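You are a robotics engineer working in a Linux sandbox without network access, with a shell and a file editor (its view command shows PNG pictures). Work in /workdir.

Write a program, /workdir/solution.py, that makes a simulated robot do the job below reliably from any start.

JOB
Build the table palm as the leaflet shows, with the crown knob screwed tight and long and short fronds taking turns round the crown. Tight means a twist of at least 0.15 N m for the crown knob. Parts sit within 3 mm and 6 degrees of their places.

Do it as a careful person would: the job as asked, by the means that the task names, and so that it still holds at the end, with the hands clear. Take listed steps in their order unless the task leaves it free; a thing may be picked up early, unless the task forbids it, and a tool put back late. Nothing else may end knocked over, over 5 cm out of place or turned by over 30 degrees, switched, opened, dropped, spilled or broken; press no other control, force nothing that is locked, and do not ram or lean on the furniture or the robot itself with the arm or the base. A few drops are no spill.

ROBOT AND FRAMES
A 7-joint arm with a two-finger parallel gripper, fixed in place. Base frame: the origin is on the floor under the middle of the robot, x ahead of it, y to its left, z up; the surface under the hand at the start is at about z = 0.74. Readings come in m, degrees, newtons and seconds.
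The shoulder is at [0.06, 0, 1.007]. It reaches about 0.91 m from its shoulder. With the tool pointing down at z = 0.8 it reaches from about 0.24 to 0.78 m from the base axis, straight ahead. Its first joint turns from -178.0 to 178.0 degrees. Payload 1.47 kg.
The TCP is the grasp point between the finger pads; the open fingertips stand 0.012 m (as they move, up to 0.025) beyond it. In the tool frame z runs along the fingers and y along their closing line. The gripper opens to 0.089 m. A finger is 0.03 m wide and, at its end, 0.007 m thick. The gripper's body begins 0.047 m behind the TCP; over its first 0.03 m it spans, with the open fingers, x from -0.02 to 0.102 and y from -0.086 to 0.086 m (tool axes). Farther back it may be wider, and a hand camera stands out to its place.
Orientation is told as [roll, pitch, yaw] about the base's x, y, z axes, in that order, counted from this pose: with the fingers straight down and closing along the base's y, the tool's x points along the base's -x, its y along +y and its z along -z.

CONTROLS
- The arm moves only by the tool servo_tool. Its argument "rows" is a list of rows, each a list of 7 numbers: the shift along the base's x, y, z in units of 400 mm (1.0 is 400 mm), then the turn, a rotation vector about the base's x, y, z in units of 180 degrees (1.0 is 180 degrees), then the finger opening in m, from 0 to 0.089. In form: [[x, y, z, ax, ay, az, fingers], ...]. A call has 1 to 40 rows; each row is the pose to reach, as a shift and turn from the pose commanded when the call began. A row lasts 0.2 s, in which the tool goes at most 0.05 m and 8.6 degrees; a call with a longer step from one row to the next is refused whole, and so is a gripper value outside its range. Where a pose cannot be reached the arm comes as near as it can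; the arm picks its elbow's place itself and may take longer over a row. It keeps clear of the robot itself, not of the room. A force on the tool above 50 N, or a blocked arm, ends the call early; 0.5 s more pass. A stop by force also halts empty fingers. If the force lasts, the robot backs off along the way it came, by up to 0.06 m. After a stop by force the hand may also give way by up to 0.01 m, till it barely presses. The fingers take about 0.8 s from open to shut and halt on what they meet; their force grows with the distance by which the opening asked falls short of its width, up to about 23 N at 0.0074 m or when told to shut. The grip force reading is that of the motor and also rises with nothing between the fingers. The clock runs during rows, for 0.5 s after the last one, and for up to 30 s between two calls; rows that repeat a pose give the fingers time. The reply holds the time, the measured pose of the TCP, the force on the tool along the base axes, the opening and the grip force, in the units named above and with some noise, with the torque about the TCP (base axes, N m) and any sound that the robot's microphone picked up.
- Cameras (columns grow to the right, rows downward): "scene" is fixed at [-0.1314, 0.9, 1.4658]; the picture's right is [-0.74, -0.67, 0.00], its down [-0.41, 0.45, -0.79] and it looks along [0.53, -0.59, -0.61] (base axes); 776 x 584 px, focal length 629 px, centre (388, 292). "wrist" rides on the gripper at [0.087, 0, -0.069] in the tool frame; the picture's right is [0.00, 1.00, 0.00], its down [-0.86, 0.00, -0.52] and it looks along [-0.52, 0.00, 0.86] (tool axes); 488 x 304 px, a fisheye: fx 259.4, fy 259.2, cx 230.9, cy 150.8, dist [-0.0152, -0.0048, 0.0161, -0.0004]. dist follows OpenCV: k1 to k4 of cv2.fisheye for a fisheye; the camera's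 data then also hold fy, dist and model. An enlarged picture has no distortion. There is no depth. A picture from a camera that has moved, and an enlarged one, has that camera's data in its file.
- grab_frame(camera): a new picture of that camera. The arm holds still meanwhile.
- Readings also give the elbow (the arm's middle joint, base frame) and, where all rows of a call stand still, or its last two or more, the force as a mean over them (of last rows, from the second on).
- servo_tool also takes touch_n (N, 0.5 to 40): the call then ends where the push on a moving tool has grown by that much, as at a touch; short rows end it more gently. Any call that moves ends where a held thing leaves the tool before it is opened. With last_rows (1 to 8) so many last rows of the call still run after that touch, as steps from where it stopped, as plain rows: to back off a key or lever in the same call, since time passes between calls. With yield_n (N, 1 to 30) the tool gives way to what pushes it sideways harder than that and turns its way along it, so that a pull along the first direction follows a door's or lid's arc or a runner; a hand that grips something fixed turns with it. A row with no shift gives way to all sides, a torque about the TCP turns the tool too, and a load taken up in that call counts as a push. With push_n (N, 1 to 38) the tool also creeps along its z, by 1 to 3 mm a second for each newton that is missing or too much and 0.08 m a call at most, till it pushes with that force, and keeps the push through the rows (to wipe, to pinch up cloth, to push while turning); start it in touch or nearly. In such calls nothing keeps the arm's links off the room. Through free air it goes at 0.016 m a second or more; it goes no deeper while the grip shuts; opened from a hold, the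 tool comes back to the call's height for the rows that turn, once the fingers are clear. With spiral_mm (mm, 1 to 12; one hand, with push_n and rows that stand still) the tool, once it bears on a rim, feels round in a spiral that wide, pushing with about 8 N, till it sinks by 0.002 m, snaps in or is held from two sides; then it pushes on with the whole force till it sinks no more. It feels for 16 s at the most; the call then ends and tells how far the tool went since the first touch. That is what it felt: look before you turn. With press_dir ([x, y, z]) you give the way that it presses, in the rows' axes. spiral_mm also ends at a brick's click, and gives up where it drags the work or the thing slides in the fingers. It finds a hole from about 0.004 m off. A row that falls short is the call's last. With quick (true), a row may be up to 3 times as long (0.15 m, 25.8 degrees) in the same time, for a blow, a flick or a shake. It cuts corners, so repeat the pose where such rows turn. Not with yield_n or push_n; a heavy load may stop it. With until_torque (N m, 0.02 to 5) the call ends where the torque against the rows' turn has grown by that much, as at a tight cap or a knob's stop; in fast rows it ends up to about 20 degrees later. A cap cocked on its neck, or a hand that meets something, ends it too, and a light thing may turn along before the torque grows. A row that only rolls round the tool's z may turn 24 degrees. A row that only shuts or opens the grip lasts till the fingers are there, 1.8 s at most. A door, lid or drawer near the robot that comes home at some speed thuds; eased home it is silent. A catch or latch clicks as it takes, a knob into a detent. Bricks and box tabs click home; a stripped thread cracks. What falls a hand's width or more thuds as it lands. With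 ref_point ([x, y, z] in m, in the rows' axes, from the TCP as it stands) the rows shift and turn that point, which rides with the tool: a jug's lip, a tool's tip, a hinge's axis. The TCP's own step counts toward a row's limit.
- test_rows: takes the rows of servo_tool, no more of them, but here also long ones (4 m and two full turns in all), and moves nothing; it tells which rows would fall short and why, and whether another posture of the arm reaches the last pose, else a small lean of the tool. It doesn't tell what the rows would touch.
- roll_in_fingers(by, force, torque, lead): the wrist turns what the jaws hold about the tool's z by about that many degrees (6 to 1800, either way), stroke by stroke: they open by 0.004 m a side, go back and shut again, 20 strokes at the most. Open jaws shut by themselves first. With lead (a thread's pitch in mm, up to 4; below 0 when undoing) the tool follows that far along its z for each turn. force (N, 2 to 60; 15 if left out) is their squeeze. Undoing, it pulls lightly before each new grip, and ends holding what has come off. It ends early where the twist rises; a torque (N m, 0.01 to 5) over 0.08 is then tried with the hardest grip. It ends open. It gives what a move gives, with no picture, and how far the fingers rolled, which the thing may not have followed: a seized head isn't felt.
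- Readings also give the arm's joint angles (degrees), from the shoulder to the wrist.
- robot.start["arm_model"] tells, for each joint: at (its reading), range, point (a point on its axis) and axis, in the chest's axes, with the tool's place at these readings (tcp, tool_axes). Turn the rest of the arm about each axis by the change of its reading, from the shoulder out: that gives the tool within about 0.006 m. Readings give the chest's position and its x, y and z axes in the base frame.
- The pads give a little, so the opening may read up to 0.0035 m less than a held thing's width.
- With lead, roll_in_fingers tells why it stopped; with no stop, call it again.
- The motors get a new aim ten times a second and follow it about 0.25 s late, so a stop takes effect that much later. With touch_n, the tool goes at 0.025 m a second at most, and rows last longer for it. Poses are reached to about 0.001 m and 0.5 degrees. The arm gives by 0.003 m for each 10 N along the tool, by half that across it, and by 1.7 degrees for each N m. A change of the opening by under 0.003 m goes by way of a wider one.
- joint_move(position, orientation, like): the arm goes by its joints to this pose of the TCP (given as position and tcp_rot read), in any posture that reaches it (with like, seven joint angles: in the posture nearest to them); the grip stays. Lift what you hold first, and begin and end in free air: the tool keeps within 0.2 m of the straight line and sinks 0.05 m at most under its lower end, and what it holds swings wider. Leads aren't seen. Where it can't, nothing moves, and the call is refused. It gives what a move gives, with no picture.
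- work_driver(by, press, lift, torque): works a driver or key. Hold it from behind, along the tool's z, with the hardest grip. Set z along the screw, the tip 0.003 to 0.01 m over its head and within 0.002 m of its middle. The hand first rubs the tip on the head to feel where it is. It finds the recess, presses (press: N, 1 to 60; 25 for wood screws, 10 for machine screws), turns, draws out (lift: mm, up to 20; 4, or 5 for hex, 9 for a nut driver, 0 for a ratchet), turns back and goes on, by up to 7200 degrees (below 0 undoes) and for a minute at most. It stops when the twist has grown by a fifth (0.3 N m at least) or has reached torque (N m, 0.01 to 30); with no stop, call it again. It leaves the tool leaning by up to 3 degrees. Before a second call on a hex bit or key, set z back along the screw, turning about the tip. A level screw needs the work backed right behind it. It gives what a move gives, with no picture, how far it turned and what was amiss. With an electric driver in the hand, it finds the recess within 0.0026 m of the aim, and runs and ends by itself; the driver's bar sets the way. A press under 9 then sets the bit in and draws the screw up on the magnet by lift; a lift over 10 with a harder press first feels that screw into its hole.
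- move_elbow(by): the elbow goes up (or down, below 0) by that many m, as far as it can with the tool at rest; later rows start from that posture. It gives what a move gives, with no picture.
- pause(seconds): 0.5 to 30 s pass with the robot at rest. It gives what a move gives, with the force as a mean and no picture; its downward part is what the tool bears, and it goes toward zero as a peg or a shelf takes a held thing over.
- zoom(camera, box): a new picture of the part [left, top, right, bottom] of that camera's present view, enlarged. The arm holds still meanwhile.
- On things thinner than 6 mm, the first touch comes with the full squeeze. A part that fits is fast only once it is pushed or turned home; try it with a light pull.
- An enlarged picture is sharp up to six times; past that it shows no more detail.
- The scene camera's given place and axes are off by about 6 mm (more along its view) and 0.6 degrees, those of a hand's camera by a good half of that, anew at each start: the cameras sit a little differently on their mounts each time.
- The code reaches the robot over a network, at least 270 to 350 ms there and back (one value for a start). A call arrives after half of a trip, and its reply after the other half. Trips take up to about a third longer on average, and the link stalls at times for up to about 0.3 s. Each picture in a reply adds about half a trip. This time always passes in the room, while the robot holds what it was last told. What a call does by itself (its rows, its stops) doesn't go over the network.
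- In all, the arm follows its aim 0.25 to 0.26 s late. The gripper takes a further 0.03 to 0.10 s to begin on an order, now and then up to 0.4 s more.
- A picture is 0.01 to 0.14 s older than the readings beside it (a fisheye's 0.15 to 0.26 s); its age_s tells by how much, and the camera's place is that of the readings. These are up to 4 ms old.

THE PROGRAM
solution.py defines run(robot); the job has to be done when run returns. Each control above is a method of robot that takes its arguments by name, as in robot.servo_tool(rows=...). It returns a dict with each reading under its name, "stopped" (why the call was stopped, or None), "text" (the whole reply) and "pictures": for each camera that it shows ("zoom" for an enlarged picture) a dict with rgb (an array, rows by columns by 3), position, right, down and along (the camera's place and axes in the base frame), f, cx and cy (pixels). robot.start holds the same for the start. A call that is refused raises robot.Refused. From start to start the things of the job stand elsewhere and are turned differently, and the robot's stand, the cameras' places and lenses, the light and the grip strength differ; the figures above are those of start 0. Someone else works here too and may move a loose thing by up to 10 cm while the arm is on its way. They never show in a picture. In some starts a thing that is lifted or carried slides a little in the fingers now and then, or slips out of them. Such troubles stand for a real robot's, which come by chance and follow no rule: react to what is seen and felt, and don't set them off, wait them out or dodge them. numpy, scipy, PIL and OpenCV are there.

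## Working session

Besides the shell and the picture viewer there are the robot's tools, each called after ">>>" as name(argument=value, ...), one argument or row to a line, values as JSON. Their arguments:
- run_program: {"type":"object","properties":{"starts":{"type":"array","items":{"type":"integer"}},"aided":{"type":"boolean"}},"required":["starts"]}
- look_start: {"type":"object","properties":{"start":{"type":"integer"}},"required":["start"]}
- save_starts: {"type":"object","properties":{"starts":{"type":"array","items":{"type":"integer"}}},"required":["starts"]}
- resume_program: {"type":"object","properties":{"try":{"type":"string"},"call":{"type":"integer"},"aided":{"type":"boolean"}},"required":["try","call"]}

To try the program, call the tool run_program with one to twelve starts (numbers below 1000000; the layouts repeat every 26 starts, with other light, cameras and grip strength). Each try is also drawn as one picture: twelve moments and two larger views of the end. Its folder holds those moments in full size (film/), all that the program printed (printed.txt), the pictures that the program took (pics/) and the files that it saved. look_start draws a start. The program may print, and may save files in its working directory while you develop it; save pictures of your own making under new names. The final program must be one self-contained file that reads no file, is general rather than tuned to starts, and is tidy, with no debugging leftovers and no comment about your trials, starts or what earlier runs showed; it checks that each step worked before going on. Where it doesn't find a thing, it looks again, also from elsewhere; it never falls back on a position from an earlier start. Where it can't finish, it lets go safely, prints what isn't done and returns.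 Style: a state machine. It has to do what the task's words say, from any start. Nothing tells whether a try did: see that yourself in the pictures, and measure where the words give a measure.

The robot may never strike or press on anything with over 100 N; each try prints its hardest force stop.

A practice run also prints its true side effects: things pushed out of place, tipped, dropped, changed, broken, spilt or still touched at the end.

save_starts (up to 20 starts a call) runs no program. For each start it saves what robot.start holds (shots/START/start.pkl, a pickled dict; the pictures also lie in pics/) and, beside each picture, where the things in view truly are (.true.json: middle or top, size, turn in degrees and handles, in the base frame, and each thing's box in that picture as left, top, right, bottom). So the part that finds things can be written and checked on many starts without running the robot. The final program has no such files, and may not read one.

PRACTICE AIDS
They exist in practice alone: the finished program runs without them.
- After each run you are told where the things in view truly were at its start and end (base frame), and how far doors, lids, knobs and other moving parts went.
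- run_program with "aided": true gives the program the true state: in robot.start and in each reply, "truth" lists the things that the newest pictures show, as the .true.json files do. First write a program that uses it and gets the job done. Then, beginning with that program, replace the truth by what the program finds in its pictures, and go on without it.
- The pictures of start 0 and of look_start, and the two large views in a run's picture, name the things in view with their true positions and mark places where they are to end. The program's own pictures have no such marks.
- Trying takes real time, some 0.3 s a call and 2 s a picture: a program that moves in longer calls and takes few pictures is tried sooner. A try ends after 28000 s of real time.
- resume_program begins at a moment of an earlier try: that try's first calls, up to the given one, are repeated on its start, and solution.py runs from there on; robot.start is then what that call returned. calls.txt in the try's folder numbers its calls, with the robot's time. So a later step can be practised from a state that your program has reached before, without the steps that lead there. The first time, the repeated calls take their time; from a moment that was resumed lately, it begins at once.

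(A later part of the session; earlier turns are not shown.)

```bash
cd /workdir; cat src/h_arm.py
```

```text
# ---------------------------------------------------------------- moving and looking

class Arm:
    """Moves the robot, keeps track of its commanded pose and takes its pictures."""
    ROW_SHIFT, ROW_TURN = 0.045, 8.2

    def __init__(self, robot):
        self.robot = robot
        self.joints_model = Kinematics(robot.start)
        self.lens = robot.start["pictures"]["wrist"]
        self.camera = CameraSetup()
        self.read(robot.start)
        self.aim = self.tool.copy()
        self.opening = WIDE_OPEN
        self.load = None

    def read(self, reply):
        self.reply = reply
        self.tool = pose(Rotation.from_euler("xyz", reply["tcp_rot"], degrees=True).as_matrix() @ TOOL_DOWN,
                         reply["position"])
        self.joints = np.array(reply["joint angles"], float)
        self.width = reply["opening"]
        self.force = np.array(reply.get("mean force", reply["wrist_force"]), float)
        return reply

    def command(self, name, **arguments):
        """Calls a control that moves the tool in its own way."""
        try:
            self.read(getattr(self.robot, name)(**arguments))
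        except self.robot.Refused as refusal:
            raise Trouble(f"{name} was refused: {refusal}")
        self.aim = self.tool.copy()
        if self.load is not None and (self.width < 0.003 or "held thing left" in (self.reply["stopped"] or "")):
            self.load = None
            raise Lost("the part has slipped out of the fingers")
        return self.reply

    def follow(self, poses, opening=None, **options):
        """Runs the tool through the poses, a row each. Returns why it stopped early, or None."""
        if opening is not None:
            self.opening = float(np.clip(opening, 0, WIDE_OPEN))
        for first in range(0, len(poses), 40):
            part = poses[first:first + 40]
            rows = [[*((T[:3, 3] - self.aim[:3, 3]) / 0.4), *(rotvec_of(T[:3, :3] @ self.aim[:3, :3].T) / 180),
                     self.opening] for T in part]
            stopped = self.command("servo_tool", rows=np.round(rows, 6).tolist(), **options)["stopped"]
            if stopped:
                return stopped
            distance, angle = gap(self.tool, part[-1])
            if "push_n" in options or "yield_n" in options or distance > 0.008 or angle > 4:
                continue
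            if np.linalg.norm(self.force) > 2.5:
                self.aim = part[-1].copy()
            elif distance < 0.0016 and angle < 0.8:
                self.aim = blend(part[-1], self.tool, 0.3)
        return None

    def line(self, goal, step=ROW_SHIFT, rest=0, **options):
        """A straight move. Returns why it stopped early, or None."""
        distance, angle = gap(self.aim, goal)
        count = int(max(distance / step, angle / self.ROW_TURN)) + 1
        return self.follow([blend(self.aim, goal, (i + 1) / count) for i in range(count)] + [goal] * rest, **options)

    def settle(self, goal):
        for _ in range(2):
            distance, angle = gap(self.tool, goal)
            if distance < 0.0006 and angle < 0.35:
                break
            self.line(goal, rest=1)

    def grip(self, opening):
        self.follow([self.aim] * 2, opening)

    def ease_grip(self):
        """Holds on so lightly that the load can turn between the pads."""
        self.grip(self.width - 0.0015)

    def weight(self):
        """What the hand bears."""
        self.command("pause", seconds=1.5)
        return -self.force[2]

    def outline(self):
        """Points of the hand and its load, in the tool frame."""
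        corners = hand_corners(self.width).reshape(-1, 3)
        return corners if self.load is None else np.vstack([corners, self.load])

    def clearance(self, obstacles, tool, joints=None):
        """The least distance of the hand, its load and the arm from the obstacles."""
        clear = obstacles.hand(tool, self.width)
        if self.load is not None:
            clear = min(clear, obstacles.cloud(apply(tool, self.load)))
        if joints is not None:
            clear = min(clear, obstacles.cloud(self.joints_model.links(joints), obstacles.LINK_RADIUS))
        return clear

    def raised(self, tool, joints, height):
        """Joints that lift the tool to this height, drawing it in where the reach ends."""
        if tool[2, 3] >= height:
            return joints
        inward = unit((self.joints_model.shoulder - tool[:3, 3]) * [1, 1, 0])
        for draw in (0, 0.04, 0.09, 0.15):
            found = self.joints_model.solve(shifted(tool, Z * (height - tool[2, 3]) + inward * draw), joints)
            if found is not None:
                return found
        return None

    def rows_along(self, corners):
        """Joints and poses along straight lines in joint space, as far apart as rows may be."""
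        path, last = [], self.aim
        for a, b in zip(corners, corners[1:]):
            done = 0.0
            while done < 1 and np.abs(b - a).max() > 1e-6:
                share = min(1 - done, 14 / np.abs(b - a).max())
                while True:
                    joints = a + (done + share) * (b - a)
                    tool = self.joints_model.forward(joints)[0]
                    distance, angle = gap(last, tool)
                    excess = max(distance / self.ROW_SHIFT, angle / self.ROW_TURN)
                    if excess <= 1:
                        break
                    share *= 0.97 / excess
                path.append((joints, tool))
                done, last = done + share + 1e-9, tool
        return path

    def ways(self, now, goal, posture, obstacles):
        """Ways to the goal as corners in joint space: first those high enough even if things were moved, the low ones first."""
        def is_high(joints):
            points = apply(self.joints_model.forward(joints)[0], self.outline())
            return (points[:, 2] > obstacles.canopy(points)).all()

        wariness = (False,) if gap(self.aim, goal)[0] < 0.05 else (True, False)
        for aside, wary in itertools.product((0, 0.04, 0.09), wariness):
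            tools = [shifted(T, aside * obstacles.way_out(T[:3, 3])) for T in (self.aim, goal)]
            low = [self.joints_model.solve(T, joints) for T, joints in zip(tools, (now, posture))]
            for height in (0, 0.89, 0.94, 1.0, 1.04, 1.08, 1.13, 1.2):
                high = [None if joints is None else self.raised(T, joints, height) for T, joints in zip(tools, low)]
                if all(joints is not None for joints in high) and (not wary or all(map(is_high, np.linspace(*high, 9)))):
                    yield [now, low[0], *high, low[1], posture]

    def route(self, goal, posture, obstacles):
        """The first way to the goal that keeps well clear of the obstacles, else the one with most room, else None."""
        now = self.joints_model.solve(self.aim, self.joints)
        ends = [(T, self.clearance(obstacles, T)) for T in (self.aim, goal)]

        def room(joints, tool):
            need = min([0.025] + [clear - 0.002 + 0.15 * gap(T, tool)[0] for T, clear in ends])
            return 1 + (self.clearance(obstacles, tool, joints) - need) / max(need, 0.005)

        best, most = None, 0.2
        for corners in self.ways(self.joints if now is None else now, goal, posture, obstacles):
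            path = self.rows_along(corners)
            halves = [((a[0] + b[0]) / 2, blend(a[1], b[1], 0.5)) for a, b in zip(path, path[1:])]
            least = np.inf
            for point in path + halves:
                least = min(least, room(*point))
                if least <= most:
                    break
            else:
                best, most = [tool for _, tool in path] + [goal], least
            if most >= 1:
                break
        return best

    def travel(self, goal, obstacles):
        """Goes to the goal round the obstacles. Returns False where it finds no way."""
        posture = self.joints_model.posture(goal)
        if posture is None:
            return False
        for attempt in range(3):
            path = self.route(goal, posture, obstacles)
            if path is None:
                return False
            stopped = self.follow(path)
            if not stopped and 0.003 < gap(self.tool, goal)[0] < 0.015:
                self.follow([self.aim])
                self.line(goal, rest=1)
            distance, angle = gap(self.tool, goal)
            if distance < 0.004 and angle < 2:
                return True
            if stopped and np.linalg.norm(self.force) > 8:
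                self.line(shifted(self.aim, 0.03 * unit(self.force)))
                raise Trouble("the hand met something on its way")
            if attempt < 2:
                self.change_posture(attempt)
        return False

    def change_posture(self, thoroughly):
        """Frees an arm that has run into the end of a joint."""
        posture = self.joints_model.posture(self.tool)
        if thoroughly and posture is not None and self.tool[2, 3] > 1.1:
            angles = Rotation.from_matrix(self.tool[:3, :3] @ TOOL_DOWN).as_euler("xyz", degrees=True)
            self.command("joint_move", position=self.tool[:3, 3].tolist(), orientation=angles.tolist(),
                         like=posture.tolist())
        else:
            self.command("move_elbow", by=0.15)

    def pixel(self, tool, target):
        """Where the target lies in the fisheye picture, and how far away."""
        ray = apply(inverse(tool @ CAMERA), target)
        off_axis = np.arctan2(np.hypot(*ray[:2]), ray[2])
        return self.lens["f"] * off_axis * unit(ray[:2]) + [self.lens["cx"], self.lens["cy"]], np.linalg.norm(ray)

    def shoot(self, target, radius):
        """An enlarged wrist picture of a ball round the target."""
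        self.follow([self.aim])
        centre, distance = self.pixel(self.tool, target)
        size = np.array(self.lens["rgb"].shape[1::-1])
        half = max(self.lens["f"] * np.arctan2(radius, distance), 30)
        centre = np.clip(centre, [half, 12], size - [half, 12])
        reach = np.minimum(half, np.minimum(centre, size - centre))
        try:
            reply = self.robot.zoom(camera="wrist", box=np.r_[centre - reach, centre + reach].round().astype(int).tolist())
        except self.robot.Refused as refusal:
            raise Trouble(f"zoom was refused: {refusal}")
        return View(reply["pictures"]["zoom"], self.camera, self.tool, self.width)

    def eye_pose(self, target, eye, side, bearing=17.0):
        """The tool pose with the camera at the eye, on this side of the hand, and the target clear of the fingers."""
        out, ray = heading(side), target - eye
        pitch = np.degrees(np.arctan2(ray @ out, -ray[2])) + bearing
        rotation = frame(heading(side, pitch - 90), out)
        return pose(rotation, eye - rotation @ CAMERA[:3, 3])

    def look(self, target, radius, obstacles, distance=0.28, slant=20, apart=()):
        """Goes to the nearest pose with a free view of the target and takes a picture.

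        The line of sight leans by about the slant and differs from those of the views in apart.
        """
        own = hand_corners(self.width)[:12].reshape(-1, 3)
        own = unit((own if self.load is None else np.vstack([own, self.load])) - CAMERA[:3, 3])
        size = np.array(self.lens["rgb"].shape[1::-1])
        outward = azimuth_of(target - self.joints_model.shoulder)
        sides = [azimuth_of(self.aim[:3, 0])] + [outward + turn for turn in range(-135, 136, 45)]
        options = []
        for around, (further, lean) in itertools.product(range(0, 360, 30), ((0, 1), (0.1, 1), (0.04, 1.6), (0.06, 0.5))):
            direction = heading(outward + around, 90 - slant * lean)
            spread = min([angle_between(direction, view.eye - target) for view in apart] + [90])
            eye = target + (distance + further) * direction
            cost = 60 * obstacles.hides(eye, target, radius / 2) + 30 * further + 5 * abs(lean - 1) + max(1.6 * slant - spread, 0)
            for side, bearing in itertools.product(sides, (17, 28)):
                tool = self.eye_pose(target, eye, side, bearing)
                spot, _ = self.pixel(tool, target)
                ray = unit(apply(inverse(tool), target) - CAMERA[:3, 3])
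                free = np.arccos((own @ ray).max()) * (distance + further) / radius
                if (spot > 25).all() and (spot < size - 25).all():
                    shift, turn = gap(self.aim, tool)
                    options.append((cost + max(shift / 0.06, turn / 11) + abs(wrap(side - outward)) / 40
                                    + 60 * max(0.8 - free, 0), tool))
        tools = (tool for _, tool in sorted(options, key=lambda option: option[0])
                 if all(self.clearance(obstacles, shifted(tool, rise * Z)) > 0.025 for rise in (0, 0.05, 0.1, 0.15))
                 and self.joints_model.is_easy(tool))
        for tool in itertools.islice(tools, 8):
            if self.travel(tool, obstacles):
                return self.shoot(target, radius)
        raise Trouble("no place to look from")
```

```bash
cd /workdir; head -c 28000 src/i_job.py
```

```text
# ---------------------------------------------------------------- the job

class Job:
    """The state machine. Each state is a method that returns the next one, or None at the end."""
    STEPS = TRUNK + [KNOB] + [LONG] * 4 + [SHORT] * 4
    TIGHT = 0.25
    PATIENCE = 12
    SEARCH = sorted((offset for offset in 0.0022 * grid(range(-2, 3), range(-2, 3), [0]) if np.linalg.norm(offset) < 0.005),
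                    key=lambda offset: np.linalg.norm(offset * [1, 1.3, 0]))

    def __init__(self, robot):
        self.arm = Arm(robot)
        self.site = Site(TABLE_HEIGHT, self.arm.joints_model.shoulder)
        self.calibrated, self.must_look = False, True
        self.views, self.failed_holds, self.passed_over = [], [], []
        self.part = self.plan = self.deliver = self.in_hand = self.origin = self.doubted = None
        self.surveys = self.setbacks = 0

    def run(self):
        state = self.survey
        while state is not None:
            try:
                state = state()
            except Trouble as trouble:
                print(f"{state.__name__}: {trouble}")
                self.setbacks += 1
                self.must_look |= isinstance(trouble, Lost)
                if state in (self.give_up, self.finish):
                    return
                state = self.recover

    # ---- getting to know the table

    def survey(self):
        """Takes pictures of the whole table, from other places each time."""
        arm, site = self.arm, self.site
        base, offset = site.shoulder * [1, 1, 0] + site.table * Z, (0, 9, -9)[self.surveys % 3]
        stops = [(azimuth, 0.36, 0.42) for azimuth in (75, 44, 11, -22, -55)]
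        stops += [(azimuth, 0.66, 0.58) for azimuth in (-45, -23, -1, 21, 43, 65)]
        if arm.tool[1, 3] < 0:
            stops = stops[4::-1] + stops[:4:-1]
        self.surveys += 1
        self.views, obstacles = [], site.obstacles()
        arm.grip(WIDE_OPEN)
        for azimuth, seen, eye in stops:
            out = heading(azimuth + offset)
            tool = arm.eye_pose(base + seen * out, base + (eye + 0.004 * offset) * out + 0.47 * Z, azimuth + offset, 24)
            if arm.travel(tool, obstacles):
                self.views.append(arm.shoot(base + seen * out, 0.27))
        self.update_views()
        pot = find_pot(self.views, site.table + POT_HEIGHT)
        if pot is None:
            raise Lost("the pot is not in sight")
        if not self.calibrated:
            site.pot = pot
            return self.calibrate
        site.move_pot(pot)
        pot = fit_pot(self.views, pot, 0.002, site.covers()[1:])
        if pot is not None:
            site.move_pot(pot)
        return self.map_table

    def update_views(self):
        for view in self.views:
            view.update()

    def calibrate(self):
        """Looks at the gravel from all round, to learn how the camera sits and how high the table is."""
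        arm, site = self.arm, self.site
        centre = site.pot[:3, 3]
        balance(arm.camera, self.views, centre)
        self.update_views()
        site.leaflet = find_leaflet(self.views, site.table)
        outward, obstacles, views = azimuth_of(centre - site.shoulder), site.obstacles(), []
        for side, around, slant, distance, bearing in (
                (0, 0, 14, 0.34, 17), (0, 80, 35, 0.34, 17), (90, 90, 28, 0.34, 28), (90, 180, 25, 0.5, 17),
                (0, 180, 18, 0.42, 22), (-90, 180, 25, 0.5, 17), (-90, -90, 28, 0.34, 28), (0, -80, 35, 0.34, 17)):
            tool = arm.eye_pose(centre, centre + distance * heading(outward + around, 90 - slant), outward + side, bearing)
            if arm.clearance(obstacles, tool) > 0.01 and arm.travel(tool, obstacles):
                views.append(arm.shoot(centre, 0.085))
        for view in views:
            view.update()
        gravel = calibrate(arm.camera, views, centre)
        if gravel is None:
            raise Lost("the pictures of the gravel do not agree")
        site.pot[2, 3], site.table = gravel, gravel - POT_HEIGHT
        balance(arm.camera, views, centre)
        for view in views:
            view.update()
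        pot = fit_pot(views, site.pot)
        if pot is None:
            raise Lost("the pot's rim is not in sight")
        site.pot, self.calibrated = pot, True
        self.update_views()
        return self.map_table

    def map_table(self):
        """Finds the boards and the loose parts in the survey's pictures."""
        site, views = self.site, self.views
        site.loose = []
        leaflet, rack = find_leaflet(views, site.table), find_board(views, site.table, RACK_BOARD, HOLDERS)
        site.leaflet = site.leaflet if leaflet is None else leaflet
        site.rack = site.rack if rack is None else rack
        boards = [(site.rack, RACK_BOARD), (find_board(views, site.table, PARTS_BOARD), PARTS_BOARD)]
        site.boards = [(T, size) for T, size in boards if T is not None]
        site.loose = find_rings(views, site, Field(*WORK_AREA, 0.0015))
        covers = site.covers()
        site.loose += find_knobs(views, site, Field(*WORK_AREA, 0.002), covers)
        site.loose += find_fronds(views, site, Field(*WORK_AREA, 0.004), covers)
        if self.doubted is not None:
            kind = self.doubted.kind
            if sum(part.kind is kind for part in site.loose + site.built) > self.STEPS.count(kind):
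                site.built.remove(self.doubted)
        self.passed_over, self.must_look, self.doubted = [], False, None
        return self.measure_crown if any(part.kind is KNOB for part in site.built) else self.choose

    def measure_crown(self):
        """Finds how the crown stands and is turned, once the knob holds it."""
        arm, site = self.arm, self.site
        crown, obstacles, views = site.crown(), site.obstacles(), []
        for _ in range(3):
            views.append(arm.look(apply(crown.pose, CROWN.height * Z), 0.05, obstacles, 0.24, 14, views))
        site.move_crown(guess_crown(views, site))
        T = fit_crown(views, site)
        if T is None:
            raise Lost("the crown's slots are not in sight")
        site.move_crown(T)
        return self.choose

    # ---- picking a part up

    def choose(self):
        """Takes the next step of the leaflet and a part for it, the handiest first."""
        site = self.site
        if len(site.built) == len(self.STEPS):
            return self.finish
        kind = self.STEPS[len(site.built)]
        parts = [part for part in site.loose if part.kind is kind and self.passed_over.count(part) < 2]
        if not parts:
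            raise Lost(f"no {kind.name} is in sight and in reach")
        self.part = min(parts, key=lambda part: np.linalg.norm(part.middle - self.arm.tool[:3, 3]) - 3 * part.pose[2, 2]
                        - (site.holder_of(part) is not None) + 10 * self.passed_over.count(part))
        return self.inspect

    def inspect(self):
        """Looks closely at the part and plans what to do with it."""
        arm, site, part = self.arm, self.site, self.part
        obstacles, self.views = site.obstacles(), []
        for _ in range(2):
            self.views.append(arm.look(part.middle, self.span(part), obstacles, 0.28, 25, self.views))
        self.refine(self.views)
        for plan, self.deliver in self.ways(Planner(arm, site, part, self.failed_holds)):
            self.plan = plan()
            if self.plan is not None:
                return self.inspect_holder if self.deliver == self.park else self.pick
        self.passed_over.append(part)
        return self.choose

    def ways(self, planner):
        """What can be done with the part, the most direct first: how to plan it and the state that does it.

        A part that only needs more room waits till the others of its kind have had their turn.
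        """
        part, detours = self.part, [] if self.part.moved else [(planner.to_move, self.set_down)]
        if part.kind is KNOB:
            way = planner.to_screw, self.screw
        elif not isinstance(part.kind, Frond):
            way = planner.to_thread, self.thread
        elif part.pose[2, 2] < -0.3:
            way = planner.to_turn_over, self.turn_over
        elif abs(part.pose[2, 1]) > 0.7:
            way = planner.to_park, self.park
        else:
            way = planner.to_plant, self.plant
            detours.insert(0, (planner.to_park, self.park))
        if isinstance(part.kind, Frond):
            twisting = Planner(self.arm, self.site, part, self.failed_holds, levelling(part))
            detours += [(twisting.to_park, self.park), (twisting.to_move, self.set_down)]
        waits = part not in self.passed_over and sum(other.kind is part.kind for other in self.site.loose) > 1
        return [way] if waits else [way] + detours

    def inspect_holder(self):
        """Finds the holder that the frond is to stand in, as the rack is light and may have shifted."""
        arm, site, views = self.arm, self.site, []
        holder = site.holder_of(Part(self.part.kind, self.plan.goal))
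        for _ in range(2):
            views.append(arm.look(holder[:3, 3], 0.04, site.obstacles(), 0.24, 16, views))
        found = fit_holder(views, holder, site)
        if found is None:
            raise Lost("the holder is not where it was")
        site.move_rack(found[:3, 3] - holder[:3, 3])
        self.plan.goal = shifted(self.plan.goal, found[:3, 3] - holder[:3, 3])
        return self.pick

    @staticmethod
    def span(part):
        return np.linalg.norm(np.ptp(part.kind.points, axis=0)) / 2 + 0.012

    def refine(self, views):
        found = refit(views, self.part, self.site)
        if found is None:
            raise Lost(f"the {self.part.kind.name} is not where it was")
        self.part.pose = found.pose

    def pick(self):
        """Checks once more that the part is still there, and grips it."""
        arm, site, part, plan, hold = self.arm, self.site, self.part, self.plan, self.plan.hold
        grasp = plan.twist @ hold.grasp
        self.failed_holds.append(part.pose @ grasp)
        arm.opening = plan.opening
        if not arm.travel(backed(part.pose @ grasp, Planner.APPROACH), site.obstacles()):
            raise Trouble(f"there is no way to the {part.kind.name}")
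        view = arm.shoot(part.middle, self.span(part))
        if not still_there(view, part, site):
            raise Lost(f"the {part.kind.name} has been moved")
        self.refine(self.views + [view])
        tool = part.pose @ grasp
        arm.line(backed(tool, 0.04))
        if arm.line(tool, step=0.005, touch_n=4) and gap(arm.tool, tool)[0] > 0.002:
            arm.line(backed(tool, Planner.APPROACH))
            raise Trouble(f"the fingers met something before the {part.kind.name}")
        arm.settle(tool)
        self.in_hand = inverse(arm.tool) @ part.pose @ plan.twist
        self.in_hand[1, 3] = inverse(hold.grasp)[1, 3]
        arm.grip(0.0)
        if not -0.004 < arm.width - hold.width < 0.007 or arm.width < 0.004:
            arm.grip(plan.opening)
            arm.line(backed(tool, Planner.APPROACH))
            raise Lost(f"the fingers have no proper hold of the {part.kind.name}")
        site.loose.remove(part)
        arm.load, self.origin = apply(self.in_hand, part.kind.cloud), part.pose
        return self.lift

    def lift(self):
        """Lifts the part. A frond in a holder is set straight first, and put back if the rack comes along."""
        arm, holder = self.arm, self.site.holder_of(self.part)
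        if holder is None:
            arm.line(shifted(arm.aim, 0.004 * Z + Planner(arm, self.site, self.part, []).way_up(arm.tool, arm.width)), step=0.008)
        else:
            held = arm.tool @ self.in_hand
            arm.line(self.tool_for(upright(held, apply(held, -Frond.TAB / 2 * Z) + Frond.TAB / 2 * Z)))
        low = arm.aim.copy()
        arm.line(shifted(low, 0.024 * Z), step=0.006)
        if holder is not None and arm.weight() > 0.7:
            arm.line(low, step=0.004)
            self.let_go(RELEASE, -Planner.APPROACH * low[:3, 2])
            raise Lost("the frond sticks in its holder")
        arm.line(shifted(arm.aim, 0.025 * Z))
        return self.deliver

    # ---- carrying and letting go

    def tool_for(self, goal):
        return goal @ inverse(self.in_hand)

    def carry(self, goal, above):
        if not self.arm.travel(shifted(self.tool_for(goal), above * Z), self.site.obstacles()):
            raise Trouble(f"there is no way to where the {self.part.kind.name} is to go")

    def load_bodies(self):
        return self.part.kind.bodies(self.arm.tool @ self.in_hand)

    def check_load(self):
        """Looks how the part really sits in the fingers."""
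        arm = self.arm
        held = Part(self.part.kind, arm.tool @ self.in_hand)
        view = arm.shoot(held.middle, self.span(held))
        self.in_hand = inverse(arm.tool) @ fit_in_hand(view, held, self.site)
        arm.load = apply(self.in_hand, held.kind.cloud)

    def check_pot(self):
        """Makes sure that the pot still stands where it did, and takes its place afresh."""
        arm, site = self.arm, self.site
        view = arm.shoot(site.pot[:3, 3], 0.09)
        pot = fit_pot([view], site.pot, covers=self.load_bodies() + site.covers()[1:])
        if pot is None:
            raise Lost("the pot is not where it was")
        site.move_pot(pot)

    def press_down(self, tool, touch):
        """Lowers the load towards this pose of the tool till it bears on something."""
        arm = self.arm
        for _ in range(6):
            height = arm.tool[2, 3]
            if not arm.line(tool, step=0.004, touch_n=touch) or height - arm.tool[2, 3] < 0.001:
                break

    def lower_onto(self, goal, depth, entered, touch):
        """Lowers the load from the goal by the depth, trying all round till it enters. Returns how far it went.

        It has entered where it goes deeper than was to be expected of a miss, or than it did elsewhere.
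        """
        arm, reached = self.arm, []

        def probe(offset):
            tool = shifted(self.tool_for(goal), offset @ spin(azimuth_of(goal[:3, 0]) * Z).T)
            height = tool[2, 3] + max(0.012, 0.004 - min(reached, default=0))
            if reached:
                arm.line(shifted(arm.aim, (height - arm.aim[2, 3]) * Z), step=0.008)
            arm.line(shifted(tool, (height - tool[2, 3]) * Z))
            arm.settle(shifted(tool, (height - tool[2, 3]) * Z))
            self.press_down(shifted(tool, -depth * Z), touch)
            return tool[2, 3] - arm.tool[2, 3]

        for offset in self.SEARCH:
            reached.append(probe(offset))
            if reached[-1] > min(entered, min(reached) + entered + 0.002):
                return reached[-1]
            if max(reached) > min(reached) + entered + 0.002:
                return probe(self.SEARCH[np.argmax(reached)])
        arm.line(shifted(arm.aim, 0.03 * Z))
        raise Lost(f"the {self.part.kind.name} does not go in")

    def let_go(self, spare, away):
        """Opens the fingers and draws the hand away. The part keeps the pose in which it was held."""
        arm = self.arm
        self.part.pose, arm.load = arm.tool @ self.in_hand, None
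        arm.grip(arm.width + spare)
        arm.line(shifted(arm.aim, 0.02 * unit(away)), step=0.01)
        arm.line(shifted(arm.aim, away - 0.02 * unit(away)))

    def build_in(self, T):
        """Counts the part as built in. Till it is seen there, it counts only if it is not found on the table."""
        self.part.pose, self.doubted = T, self.part
        self.site.built.append(self.part)

    def confirm(self, seen):
        if not seen:
            raise Lost(f"the {self.part.kind.name} is not seen in its place")
        self.failed_holds, self.passed_over, self.setbacks, self.doubted = [], [], 0, None

    # ---- the steps of the leaflet

    def hold_over_rod(self):
        """Brings the part over the rod and returns the pose in which it stands upright on the rod's tip."""
        self.carry(self.plan.goal, 0.025)
        self.check_pot()
        self.check_load()
        return upright(self.arm.tool @ self.in_hand, self.site.pot[:3, 3] + Site.ROD_LENGTH * Z)

    def thread(self):
        """Leads a part of the trunk down the rod, as far as the hand has room."""
        arm, site = self.arm, self.site
        goal, obstacles = self.hold_over_rod(), site.obstacles()
        depth = next((depth for depth in np.arange(goal[2, 3] - site.seat(), 0, -0.002)
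                      if obstacles.hand(shifted(self.tool_for(goal), -depth * Z), arm.width) > 0.005), 0.03)
        self.lower_onto(goal, depth, Site.STUD_LENGTH + 0.006, touch=6)
        self.let_go(0.014, (depth + 0.045) * Z)
        self.build_in(upright(self.part.pose, [*site.pot[:2, 3], site.seat()]))
        return self.check_trunk

    def check_trunk(self):
        """Sees that the part has come to rest on the one before."""
        arm, site, part = self.arm, self.site, self.part
        views, seen = [], False
        while not seen and len(views) < 3:
            views.append(arm.look(part.middle, 0.11, site.obstacles(), 0.28, 16, views))
            pot = fit_pot(views[-1:], site.pot, covers=site.covers()[1:])
            if pot is not None:
                site.move_pot(pot)
                seen = on_trunk(views[-1], part)
        self.confirm(seen)
        return self.choose

    def screw(self):
        """Sets the knob on the stud."""
        if self.lower_onto(self.hold_over_rod(), 0.014, 0.002, touch=3) > 0.012:
            self.arm.line(shifted(self.arm.aim, 0.04 * Z))
            raise Lost("the knob has met no stud")
        self.part.pose, self.arm.load = self.arm.tool @ self.in_hand, None
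        return self.tighten

    def tighten(self):
        arm, site = self.arm, self.site
        for _ in range(6):
            if "twist" in (arm.command("roll_in_fingers", by=900, force=20, torque=self.TIGHT, lead=1)["stopped"] or ""):
                break
        else:
            raise Trouble("the knob does not come tight")
        arm.opening = arm.width
        arm.grip(KNOB.width + 0.02)
        arm.line(shifted(arm.aim, 0.07 * Z))
        self.build_in(pose(None, [*site.pot[:2, 3], site.seat()]))
        return self.check_knob

    def check_knob(self):
        """Sees that the knob has gone down onto the crown."""
        arm, site, knob = self.arm, self.site, self.part
        views = [arm.look(knob.middle, 0.04, site.obstacles(), 0.24, 50)]
        T, overlap, _ = fit_outline(views, KNOB, knob.pose, SHIFT, (0.002, 0.001, 0.0005), brassiness, (), np.array([3, 3, 0.02]))
        self.confirm(overlap > 0.7 and abs(T[2, 3] - knob.pose[2, 3]) < 0.0025)
        return self.measure_crown

    def push_home(self, goal, force):
        """Sets the tab of the frond in the hand into a slot. Where it binds, it may turn in the fingers."""
        arm = self.arm
        if self.lower_onto(shifted(goal, Frond.TAB * Z), Frond.TAB + 0.007, 0.005, touch=3) > Frond.TAB + 0.005:
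            arm.line(shifted(arm.aim, 0.04 * Z))
            raise Lost("the tab has met no slot")
        beyond = shifted(arm.aim, (self.tool_for(goal)[2, 3] - arm.aim[2, 3] - 0.006) * Z)
        self.press_down(beyond, force)
        if arm.tool[2, 3] - self.tool_for(goal)[2, 3] > 0.003:
            arm.ease_grip()
            self.press_down(beyond, force / 2)
        self.let_go(RELEASE, -Planner.APPROACH * arm.aim[:3, 2])

    def plant(self):
        """Pushes a frond into its slot in the crown, after a look from beside it that the palm is still there."""
        arm, site, goal = self.arm, self.site, self.plan.goal
        points = apply(self.tool_for(goal), arm.outline())
        above = (site.canopy(points) - points[:, 2]).max() + 0.005
        aside = goal[:3, 1] * np.sign(goal[:3, 1] @ (site.shoulder - goal[:3, 3]))
        self.carry(shifted(goal, 0.08 * aside), above)
        if not palm_still_there(arm.shoot(site.crown().middle, 0.09), site, self.load_bodies()):
            raise Lost("the palm is not where it was")
        self.carry(goal, above)
        self.check_load()
        self.push_home(goal, 10)
        self.build_in(goal @ Frond.SAG)
        return self.check_frond

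    def check_frond(self):
        """Sees that the frond stands home in its slot, and takes it again if it stands there otherwise."""
        arm, site, frond = self.arm, self.site, self.part
        obstacles, views = site.obstacles(), []
        for _ in range(2):
            views.append(arm.look(apply(frond.pose, 0.03 * X), 0.1, obstacles, 0.26, 25, views))
        T = fit_crown(views, site)
        if T is not None:
            site.move_crown(T)
        found = fit_frond(views, frond, site, site.covers(frond), (0.003, 0.0015, 0.0007))
        distance, angle = gap(found.pose, frond.pose)
        if found.quality > 0.6 and (distance > 0.0023 or angle > 3.5):
            site.built.remove(frond)
            site.loose.append(found)
            self.doubted = None
            raise Trouble(f"the {frond.kind.name} is not home in its slot")
        self.confirm(found.quality > 0.6)
        return self.choose

    # ---- bringing a part to where it can be used

    def leave_loose(self):
        """Counts the part among the loose ones again. Too many such detours end the job."""
        self.site.loose.append(self.part)
        self.setbacks += 1
        if self.setbacks > self.PATIENCE:
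            return self.give_up
        return self.survey if self.must_look else self.inspect

    def park(self):
        """Stands a frond in an empty holder."""
        self.carry(self.plan.goal, 0.05)
        self.check_load()
        self.push_home(self.plan.goal, 5)
        self.part.pose = self.plan.goal
        return self.leave_loose

    def set_down(self):
        arm, tool = self.arm, self.tool_for(self.plan.goal)
        self.carry(self.plan.goal, 0.04)
        arm.line(shifted(tool, 0.014 * Z))
        self.press_down(shifted(tool, -0.006 * Z), touch=2)
        self.let_go(0.012, -Planner.APPROACH * arm.aim[:3, 2])
        self.part.moved = True
        return self.leave_loose

    def turn_over(self):
        """Stands a frond on the tip of its blade and lets it swing in a light grip till it lies on its belly."""
        arm, kind, hold, goal = self.arm, self.part.kind, self.plan.hold, self.plan.goal
        self.carry(goal, 0.04)
        arm.line(shifted(goal @ hold.grasp, 0.014 * Z))
        arm.ease_grip()
        self.press_down(shifted(goal @ hold.grasp, -0.003 * Z), touch=2)
        shares, higher = np.linspace(0, 1, 25), (arm.tool[2, 3] - (goal @ hold.grasp)[2, 3]) * Z
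        path = laying_down(kind, hold, goal, shares, press=0.002)
        arm.follow([shifted(tool, (1 - share) * higher) for tool, share in zip(path, shares)])
        self.let_go(0.012, Planner.APPROACH * Z)
        self.part.pose = on_tip(kind, apply(goal, kind.tip) * [1, 1, 0] + apply(goal, kind.blade_cloud)[:, 2].min() * Z,
                                azimuth_of(goal[:3, 1]) - 90, kind.belly_pitch)
        return self.leave_loose

    # ---- when something has gone wrong, and the end

    def recover(self):
        """Puts back what the hand holds, or elsewhere if that has failed, then goes on from the survey or the next part."""
        arm, site = self.arm, self.site
        self.must_look |= self.doubted is not None
        if self.setbacks > self.PATIENCE + (0 if arm.load is None else 2):
            return self.give_up
        if arm.load is None:
            return self.survey if self.must_look else self.choose
        origin, self.origin = self.origin, None
        if origin is not None and origin[2, 3] < site.table + 0.1:
            holder = site.holder_of(self.part)
            if holder is None:
                self.plan.goal = origin
                return self.set_down
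            self.plan.goal = upright(origin, apply(origin, -Frond.TAB / 2 * Z) + Frond.TAB / 2 * Z)
            return self.park
        plan = Planner(arm, site, self.part, []).to_move([(0, self.plan.opening, self.plan.hold)])
        if plan is None:
            raise Trouble(f"there is no place for the {self.part.kind.name}")
        self.plan = plan
        return self.set_down

    def finish(self):
        """Takes the hand well clear of the palm."""
        arm, site = self.arm, self.site
        side = azimuth_of(site.pot[:3, 3] - site.shoulder)
        side -= 45 * np.sign(side)
        arm.travel(pose(frame(-Z, heading(side)), site.shoulder * [1, 1, 0] + 0.38 * heading(side) + (site.table + 0.38) * Z),
                   site.obstacles())
        return None

    def give_up(self):
        left = self.STEPS[len(self.site.built):]
        print("Not done:", ", ".join(kind.name for kind in left))
        if self.arm.load is not None:
            self.press_down(shifted(self.arm.aim, (self.site.table - self.arm.aim[2, 3]) * Z), touch=3)
            self.let_go(0.012, 0.06 * Z)
        return None if self.site.pot is None else self.finish


def run(robot):
    Job(robot).run()
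```

```bash
cd /workdir; tail -c +28001 src/i_job.py
```

```text
(no output)
```

```bash
cd /workdir; cat dev/tb.sh dev/nt.sh dev/cl.sh; echo; cat dev/off.py; echo; cat dev/trace.py dev/dbg.py; cat dev/tr.py
```

```text
for d in runs/$1_start*; do echo "== $d $(grep -c '>> survey' $d/notes.txt) surveys, $(tail -1 $d/notes.txt | cut -c1-60)"; grep -E '!!' $d/notes.txt | sed 's/\[\([0-9]*\) v[0-9]*\] !! /\1 /; s/ Lost / L /; s/ Trouble / T /; s/ the / /g; s/trunk //' | cut -c1-70 | tr '\n' ';' ; echo; done
# run start from to
awk -v a=$3 -v b=$4 '{n=substr($1,2)+0; if(n>=a&&n<=b) print}' runs/$1_start$2/notes.txt | sed 's/\[\([0-9]*\) \(v[0-9]*\)\] */\1 \2 /; s/  */ /g; s/\[ /[/g; s/ frond//; s/trunk //; s/| truth/|/g' | cut -c1-${5:-150}
# run start from to
sed -n "$3,$4p" runs/$1_start$2/calls.log | grep -v " zoom " | sed 's/\["joints.*//; s/STOP stopped in row \([0-9]*\): \(.\{0,40\}\).*/STOP\1 \2/; s/the force on the tool changed by as much/touch/; s/ servo_tool//; s/ M \[[^]]*\]//; s/.rows.: //; s/.touch_n.: /t/; s/, /,/g' | cut -c1-${5:-190}

import sys;sys.path.insert(0,'/workdir/dev')
from sol import *
import pickle,time,json,glob
from mont import mont
np.set_printoptions(precision=4,suppress=True,linewidth=200)
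def old(s):
    D=pickle.load(open(f'/workdir/runs/009_start{s}/log.pkl','rb'));cam=CameraSetup();V=[]
    for e in D['log']:
        if e['cam']=='wrist':
            v=View(e['pic'],cam,pose(e['R'],e['p']),e['opening']);v.tag=e['tag'];V.append(v)
    for v in V: v.update()
    return V,D,cam
def stream(path):
    out=[]
    with open(path,'rb') as f:
        while True:
            try: out.append(pickle.load(f))
            except EOFError: return out
def load(run,calibrated=True):
    d=glob.glob(f'/workdir/runs/{run}')[0];E=stream(d+'/views.pkl');cam=CameraSetup();V=[]
    cam.offsets=[e['off'] for e in E]
    if calibrated: cam.mount=E[-1]['mount'];cam.gains=E[-1]['gains']
    for e in E:
        v=View.__new__(View);v.raw=e['raw'];v.size=v.raw.shape[1::-1];v.focal=e['f'];v.centre=e['c'];v.camera=cam;v.tool=e['tool'];v.opening=e['opening'];v.told=e['told']
        v.tag=e['tag'];v.e=e;v.index=len(V);v.update();V.append(v)
    return V,pickle.load(open(d+'/start.pkl','rb')),cam
KINDS={k.name:k for k in TRUNK+[KNOB,LONG,SHORT]}
def states(run):
    d=glob.glob(f'/workdir/runs/{run}')[0];st=pickle.load(open(d+'/start.pkl','rb'));out=[]
    for name,call,nv,table,pot,leaflet,rack,boards,loose,built,part,inh,goal in stream(d+'/states.pkl'):
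        s=Site(table,Kinematics(st).shoulder);s.pot,s.leaflet,s.rack,s.boards=pot,leaflet,rack,boards
        s.loose=[Part(KINDS[n],T) for n,T in loose];s.built=[Part(KINDS[n],T) for n,T in built]
        p=None if not part else next((q for q in s.loose if q.kind.name==part[0] and np.allclose(q.pose,part[1])),Part(KINDS[part[0]],part[1]))
        out.append(dict(name=name,call=call,view=nv,site=s,part=p,in_hand=inh,goal=goal))
    return out
def overlay(v,pts=(),size=None,colour=(255,0,0),gamma=1):
    im=(255*(v.raw/255)**gamma).astype(np.uint8).copy()
    for P in pts:
        for q in v.project(P): cv2.circle(im,tuple(int(x) for x in q.clip(-999,999).round()),1,colour,-1)
    return im
def outline(v,kind,T,im=None,colour=(255,0,0)):
    im=v.raw.copy() if im is None else im
    c,_=cv2.findContours(np.uint8(v.draw(kind.bodies(T))),cv2.RETR_LIST,cv2.CHAIN_APPROX_NONE);cv2.drawContours(im,c,-1,colour,1);return im
import re
def calls(run):
    C={}
    for l in open(glob.glob(f'/workdir/runs/{run}')[0]+'/calls.log'):
        m=re.search(r"t ([\d.]+) (\[.*?\]) (\[.*?\]) F (\[.*?\]) M (\[.*?\]) w (\S+)",l)
        if m: C[int(l.split()[0])]=(pose(Rotation.from_euler('xyz',eval(m[3]),degrees=True).as_matrix()@TOOL_DOWN,eval(m[2])),np.array(eval(m[4])),float(m[6]),l)
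    return C
class Stub:
    Refused=KeyError
    def __init__(s,st): s.start=st
def arm_at(st,v,tool=None,width=None):
    a=Arm(Stub(st));a.tool=v.tool.copy() if tool is None else tool;a.aim=a.tool.copy();a.joints=v.e['joints'].copy();a.width=v.opening if width is None else width;a.opening=a.width;return a
def state_at(S,call,name):
    return [s for s in S if s['call']<=call and s['name']==name][-1]

# ---- tracing of the job (development only)
def _short(T):
    return f"{(T[:3,3]*1000).round(1)} yaw{azimuth_of(T[:3,0]):.0f} tilt{angle_between(T[:3,2],Z):.1f}"
def _truth_near(name, p):
    T = [t for t in (_TRUTH[0] or []) if name.split()[-1] in t['name']]
    if not T: return ''
    t = min(T, key=lambda t: np.linalg.norm(p - t['centre']))
    return f" | truth d{((p - t['centre'])*1000).round(1)} yaw{t['yaw']:.0f} tilt{t['tilt']}"
def _wrap_state(name):
    f = getattr(Job, name)
    def g(self):
        TAG[0] = name; t = _time.process_time()
        note('>>', name, self.part.kind.name if self.part else '', 't', self.arm.reply['time'])
        if name == 'pick':
            h = self.plan.hold; tool = self.part.pose @ h.grasp
            note('   plan', self.deliver.__name__, f'cost {self.plan.cost:.1f} tilt {angle_between(tool[:3,2],-Z):.0f}/{angle_between((self.plan.goal@h.grasp)[:3,2],-Z):.0f} tip', (apply(h.grasp, finger_tip(h.width)*Z)*1000).round(), 'x', h.grasp[:3,0].round(1), 'goal', _short(self.plan.goal))
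        _pk.dump((name, _CALLS[0], len(LOG), self.site.table, self.site.pot, self.site.leaflet, self.site.rack, self.site.boards, [(p.kind.name, p.pose) for p in self.site.loose], [(p.kind.name, p.pose) for p in self.site.built],
                  self.part and (self.part.kind.name, self.part.pose), self.in_hand, self.plan and self.plan.goal), open('states.pkl', 'ab'))
        try: r = f(self)
        except Trouble as e:
            note('!!', name, type(e).__name__, e); raise
        if name == 'map_table':
            note('   map', sorted((p.kind.name.split()[0][:4] + p.kind.name.split()[-1][:2], round(float(p.quality), 2)) for p in self.site.loose), 'cpu', round(_time.process_time() - t))
        if name == 'measure_crown': note('   crown', _short(self.site.crown().pose), _truth_near('slotted', self.site.crown().middle))
        if name == 'pick': note('   width', self.arm.width)
        return r
    g.__name__ = name
    setattr(Job, name, g)
for _n in [n for n, f in vars(Job).items() if callable(f) and getattr(f, '__code__', None) and f.__code__.co_argcount == 1 and n not in ('run', '__init__', 'update_views', 'load_bodies', 'check_load', 'check_pot', 'hold_over_rod', 'leave_loose')]: _wrap_state(_n)
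_refit, _inhand, _fit_pot, _fit_frond = refit, fit_in_hand, fit_pot, fit_frond
def refit(views, part, site):
    r = _refit(views, part, site)
    note('   refit', None if r is None else f'q{r.quality:.2f} moved {gap(r.pose, part.pose)[0]*1000:.1f} ' + _short(r.pose) + _truth_near(r.kind.name, r.middle)); return r
def fit_in_hand(view, part, site):
    T = _inhand(view, part, site); a = inverse(view.tool)
    note('   inhand', 'prior', _truth_near(part.kind.name, part.middle), 'KEPT' if T is part.pose else '', (((a @ T)[:3,3] - (a @ part.pose)[:3,3])*1000).round(1), rotvec_of((a @ T)[:3,:3] @ (a @ part.pose)[:3,:3].T).round(1), _truth_near(part.kind.name, apply(T, part.kind.middle))); return T
def fit_pot(views, T, *a, **k):
    r = _fit_pot(views, T, *a, **k)
    if TAG[0] not in ('calibrate',): note('   pot', None if r is None else ((r[:3,3] - T[:3,3])*1000).round(1))
    return r
def fit_frond(views, frond, site, covers, cells, **o):
    r = _fit_frond(views, frond, site, covers, cells, **o)
    if TAG[0] == 'check_frond':
        d = inverse(frond.pose) @ r.pose
        note('   planted', f'q{r.quality:.2f}', (d[:3,3]*1000).round(1), rotvec_of(d[:3,:3]).round(1), _truth_near(r.kind.name, apply(_JOB[0].plan.goal, r.kind.middle)))
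    return r
_fit_crown, _on_trunk, _psthere, _fit_outline = fit_crown, on_trunk, palm_still_there, fit_outline
def fit_crown(views, site, covers=()):
    r = _fit_crown(views, site, covers); c = site.crown()
    note('   crownfit', None if r is None else (((r[:3,3]-c.pose[:3,3])*1000).round(1), round(wrap(azimuth_of(r[:3,0])-azimuth_of(c.pose[:3,0])),1), _truth_near('slotted', apply(r, c.kind.middle)), 'my yaw', round(azimuth_of(r[:3,0]),1))); return r
def on_trunk(view, part):
    r = _on_trunk(view, part); note('   on_trunk', r, round(angle_between(view.eye-part.middle, Z)), _truth_near(part.kind.name, part.middle)); return r
def fit_outline(views, shape, T, *a, **k):
    r = _fit_outline(views, shape, T, *a, **k)
    if shape is KNOB and TAG[0] in ('tighten', 'plant', 'check_knob'): note('   knobfit', ((r[0][:3,3]-T[:3,3])*1000).round(1), round(r[1],2), round(r[2],2), _truth_near('knob', apply(r[0], KNOB.middle)))
    return r
_press = Job.press_down
def _logged_press(self, tool, touch):
    r = _press(self, tool, touch); T = self.arm.tool @ self.in_hand
    note('   press', touch, 'part at', (T[:3,3]*1000).round(1), 'off', ((self.arm.tool[:3,3]-tool[:3,3])*1000).round(1), 'F', self.arm.force); return r
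Job.press_down = _logged_press
_print = print
def print(*a, **k):
    if 'file' in k: _print(*a, **k)
    elif a[0].startswith('Not done'): note(*a)
_fit_holder, _weight, _ease = fit_holder, Arm.weight, Arm.ease_grip
def fit_holder(views, holder, site):
    r = _fit_holder(views, holder, site); note('   holder', None if r is None else ((r[:3,3]-holder[:3,3])*1000).round(1)); return r
def _w(self):
    r = _weight(self); note('   weight', round(r, 2)); return r
def _e(self):
    w = self.width; _ease(self); note('   ease', w, self.width, self.reply['grasp_force'], self.force)
Arm.weight, Arm.ease_grip = _w, _e
Job.PATIENCE = 8
_JOB = [None]
def run(robot):
    _JOB[0] = Job(Spy(robot)); _JOB[0].run(); note('END', len(_JOB[0].site.built), _JOB[0].arm.reply['time'], 'cpu', round(_time.process_time()))
# ---- debug layer (development only)
import pickle as _pk, time as _time
LOG = []
TAG = ['']
_shoot = Arm.shoot
def _logged_shoot(self, target, radius):
    v = _shoot(self, target, radius)
    e = dict(tag=TAG[0], raw=v.raw, f=v.focal, c=v.centre, told=v.told, tool=v.tool, opening=v.opening, off=self.camera.offsets[-1],
             target=np.array(target), time=self.reply.get('time'), truth=_TRUTH[0], n=_CALLS[0], mount=self.camera.mount.copy(), gains=self.camera.gains.copy(), joints=self.joints.copy())
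    v.index = len(LOG); LOG.append(1)
    with open('views.pkl', 'ab') as f: _pk.dump(e, f)
    return v
Arm.shoot = _logged_shoot
_TRUTH = [None]; _CALLS = [0]
def note(*a):
    with open('notes.txt', 'a') as f: print(f'[{_CALLS[0]} v{len(LOG)}]', *a, file=f)
class Spy:
    def __init__(self, robot):
        self._r = robot; self.start = robot.start; self.Refused = robot.Refused
        _TRUTH[0] = robot.start.get('truth')
        _pk.dump(dict(robot.start), open('start.pkl', 'wb'))
    def __getattr__(self, name):
        fn = getattr(self._r, name)
        def call(**k):
            _CALLS[0] += 1
            try: r = fn(**k)
            except self._r.Refused as e:
                with open('calls.log', 'a') as f: print(_CALLS[0], name, 'REFUSED', e, file=f)
                raise
            if r.get('truth') is not None and name in ('zoom', 'grab_frame'): _TRUTH[0] = r['truth']
            with open('calls.log', 'a') as f:
                print(_CALLS[0], TAG[0], name, {a: (len(b) if a == 'rows' else b) for a, b in k.items()}, 't', r.get('time'), r.get('position'), r.get('tcp_rot'), 'F', r.get('mean force', r.get('wrist_force')), 'M', r.get('moment'), 'w', r.get('opening'), r.get('grasp_force'),
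                      'STOP ' + str(r['stopped']) if r.get('stopped') else '', [l for l in r.get('text', '').split('\n') if l.split(':')[0] not in _KNOWN][:6] if name != 'zoom' else '', file=f)
            return r
        return call
_KNOWN = {'time', 'position', 'tcp_rot', 'wrist_force', 'moment', 'opening', 'grasp_force', 'joint angles', 'elbow', 'chest position', 'chest axes', 'mean force', ''}
np.set_printoptions(precision=4, suppress=True, linewidth=200)
import sys;sys.path.insert(0,'/workdir/dev')
from off import *
run=sys.argv[1]; key=sys.argv[2]
d=glob.glob(f'/workdir/runs/{run}')[0];E=stream(d+'/views.pkl');last={}
for i,e in enumerate(E):
    for t in e['truth'] or []:
        if key in t['name']:
            k=t['name'];c=np.array(t['centre'])
            if not any(np.linalg.norm(c-o)<0.003 for o in last.get(k,[])):
                last.setdefault(k,[]).append(c);print(i,e['n'],e['tag'],k,c,t.get('yaw'),t.get('tilt'))
```

```bash
cd /workdir; bash dev/tb.sh 017 | cut -c1-150
```

```text
== runs/017_start26 6 surveys, [1701 v263] END 16 3015.4 cpu 314
476 plant L long frond does not go in;696 inspect L long frond is not where it was;743 choose L no long frond is in sight and in reach;947 inspect L s
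== runs/017_start27 13 surveys, [690 v193] END 4 1357.2 cpu 424
60 calibrate L pot's rim is not in sight;207 thread L part has slipped out of fingers;282 pick L section has been moved;334 choose L no section is in 
== runs/017_start28 7 surveys, [1198 v239] END 16 2248.4 cpu 323
66 calibrate L pot's rim is not in sight;305 pick L coconut ring has been moved;448 screw L part has slipped out of fingers;723 inspect L long frond i
== runs/017_start29 12 surveys, [1216 v292] END 13 2204.0 cpu 388
219 choose L no coconut ring is in sight and in reach;354 check_knob L crown knob is not seen in its place;554 inspect L long frond is not where it wa
== runs/017_start30 9 surveys, [583 v146] END 6 1116.3 cpu 305
280 thread L part has slipped out of fingers;318 choose L no crown is in sight and in reach;352 choose L no crown is in sight and in reach;392 choose 
== runs/017_start31 1 surveys, [769 v126] END 16 1437.5 cpu 144

== runs/017_start32 11 surveys, [1279 v265] END 11 2262.9 cpu 377
135 inspect L section is not where it was;212 pick L section is not where it was;421 check_knob L crown knob is not seen in its place;666 check_frond 
== runs/017_start33 9 surveys, [478 v144] END 0 694.4 cpu 33
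55 calibrate L pictures of gravel do not agree;108 calibrate L pictures of gravel do not agree;163 calibrate L pictures of gravel do not agree;218 cal
== runs/017_start34 10 surveys, [1163 v276] END 14 2255.5 cpu 408
398 screw L crown knob does not go in;722 inspect L short frond is not where it was;777 inspect L short frond is not where it was;832 inspect L short 
== runs/017_start35 5 surveys, [1285 v212] END 14 2237.6 cpu 237
72 calibrate L pot's rim is not in sight;225 pick L fingers have no proper hold of section;678 inspect L long frond is not where it was;775 inspect L 
== runs/017_start36 9 surveys, [610 v166] END 4 1436.8 cpu 622
203 pick L section has been moved;253 choose L no section is in sight and in reach;305 choose L no section is in sight and in reach;351 choose L no se
== runs/017_start37 7 surveys, [905 v154] END 7 1513.2 cpu 207
188 pick L section has been moved;445 screw L crown knob does not go in;502 screw L part has slipped out of fingers;552 pick L fingers have no proper 
```

```bash
cd /workdir; for x in "26 696" "26 947" "28 723" "29 554" "32 135" "32 212" "34 722" "35 678" "35 775"; do set -- $x; echo "== $1"; bash dev/nt.sh 017 $1 $(($2-8)) $2 170 | tail -4; done
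```

```text
== 26
696 v116 refit None
696 v116 !! inspect Lost the long is not where it was
696 v116 >> recover long t 1335.8
696 v116 >> survey long t 1335.8
== 26
947 v171 refit None
947 v171 !! inspect Lost the short is not where it was
947 v171 >> recover short t 1789.2
947 v171 >> survey short t 1789.2
== 28
723 v146 refit None
723 v146 !! inspect Lost the long is not where it was
723 v146 >> recover long t 1393.1
723 v146 >> survey long t 1393.1
== 29
554 v117 refit None
554 v117 !! inspect Lost the long is not where it was
554 v117 >> recover long t 1083.6
554 v117 >> survey long t 1083.6
== 32
135 v33 refit None
135 v33 !! inspect Lost the section is not where it was
135 v33 >> recover section t 227.9
135 v33 >> survey section t 227.9
== 32
212 v53 refit None
212 v53 !! pick Lost the section is not where it was
212 v53 >> recover section t 365.7
212 v53 >> survey section t 365.7
== 34
722 v132 refit None
722 v132 !! inspect Lost the short is not where it was
722 v132 >> recover short t 1353.9
722 v132 >> survey short t 1353.9
== 35
678 v119 refit None
678 v119 !! inspect Lost the long is not where it was
678 v119 >> recover long t 1215.6
678 v119 >> survey long t 1215.6
== 35
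775 v138 refit None
775 v138 !! inspect Lost the long is not where it was
775 v138 >> recover long t 1377.0
775 v138 >> survey long t 1377.0
```

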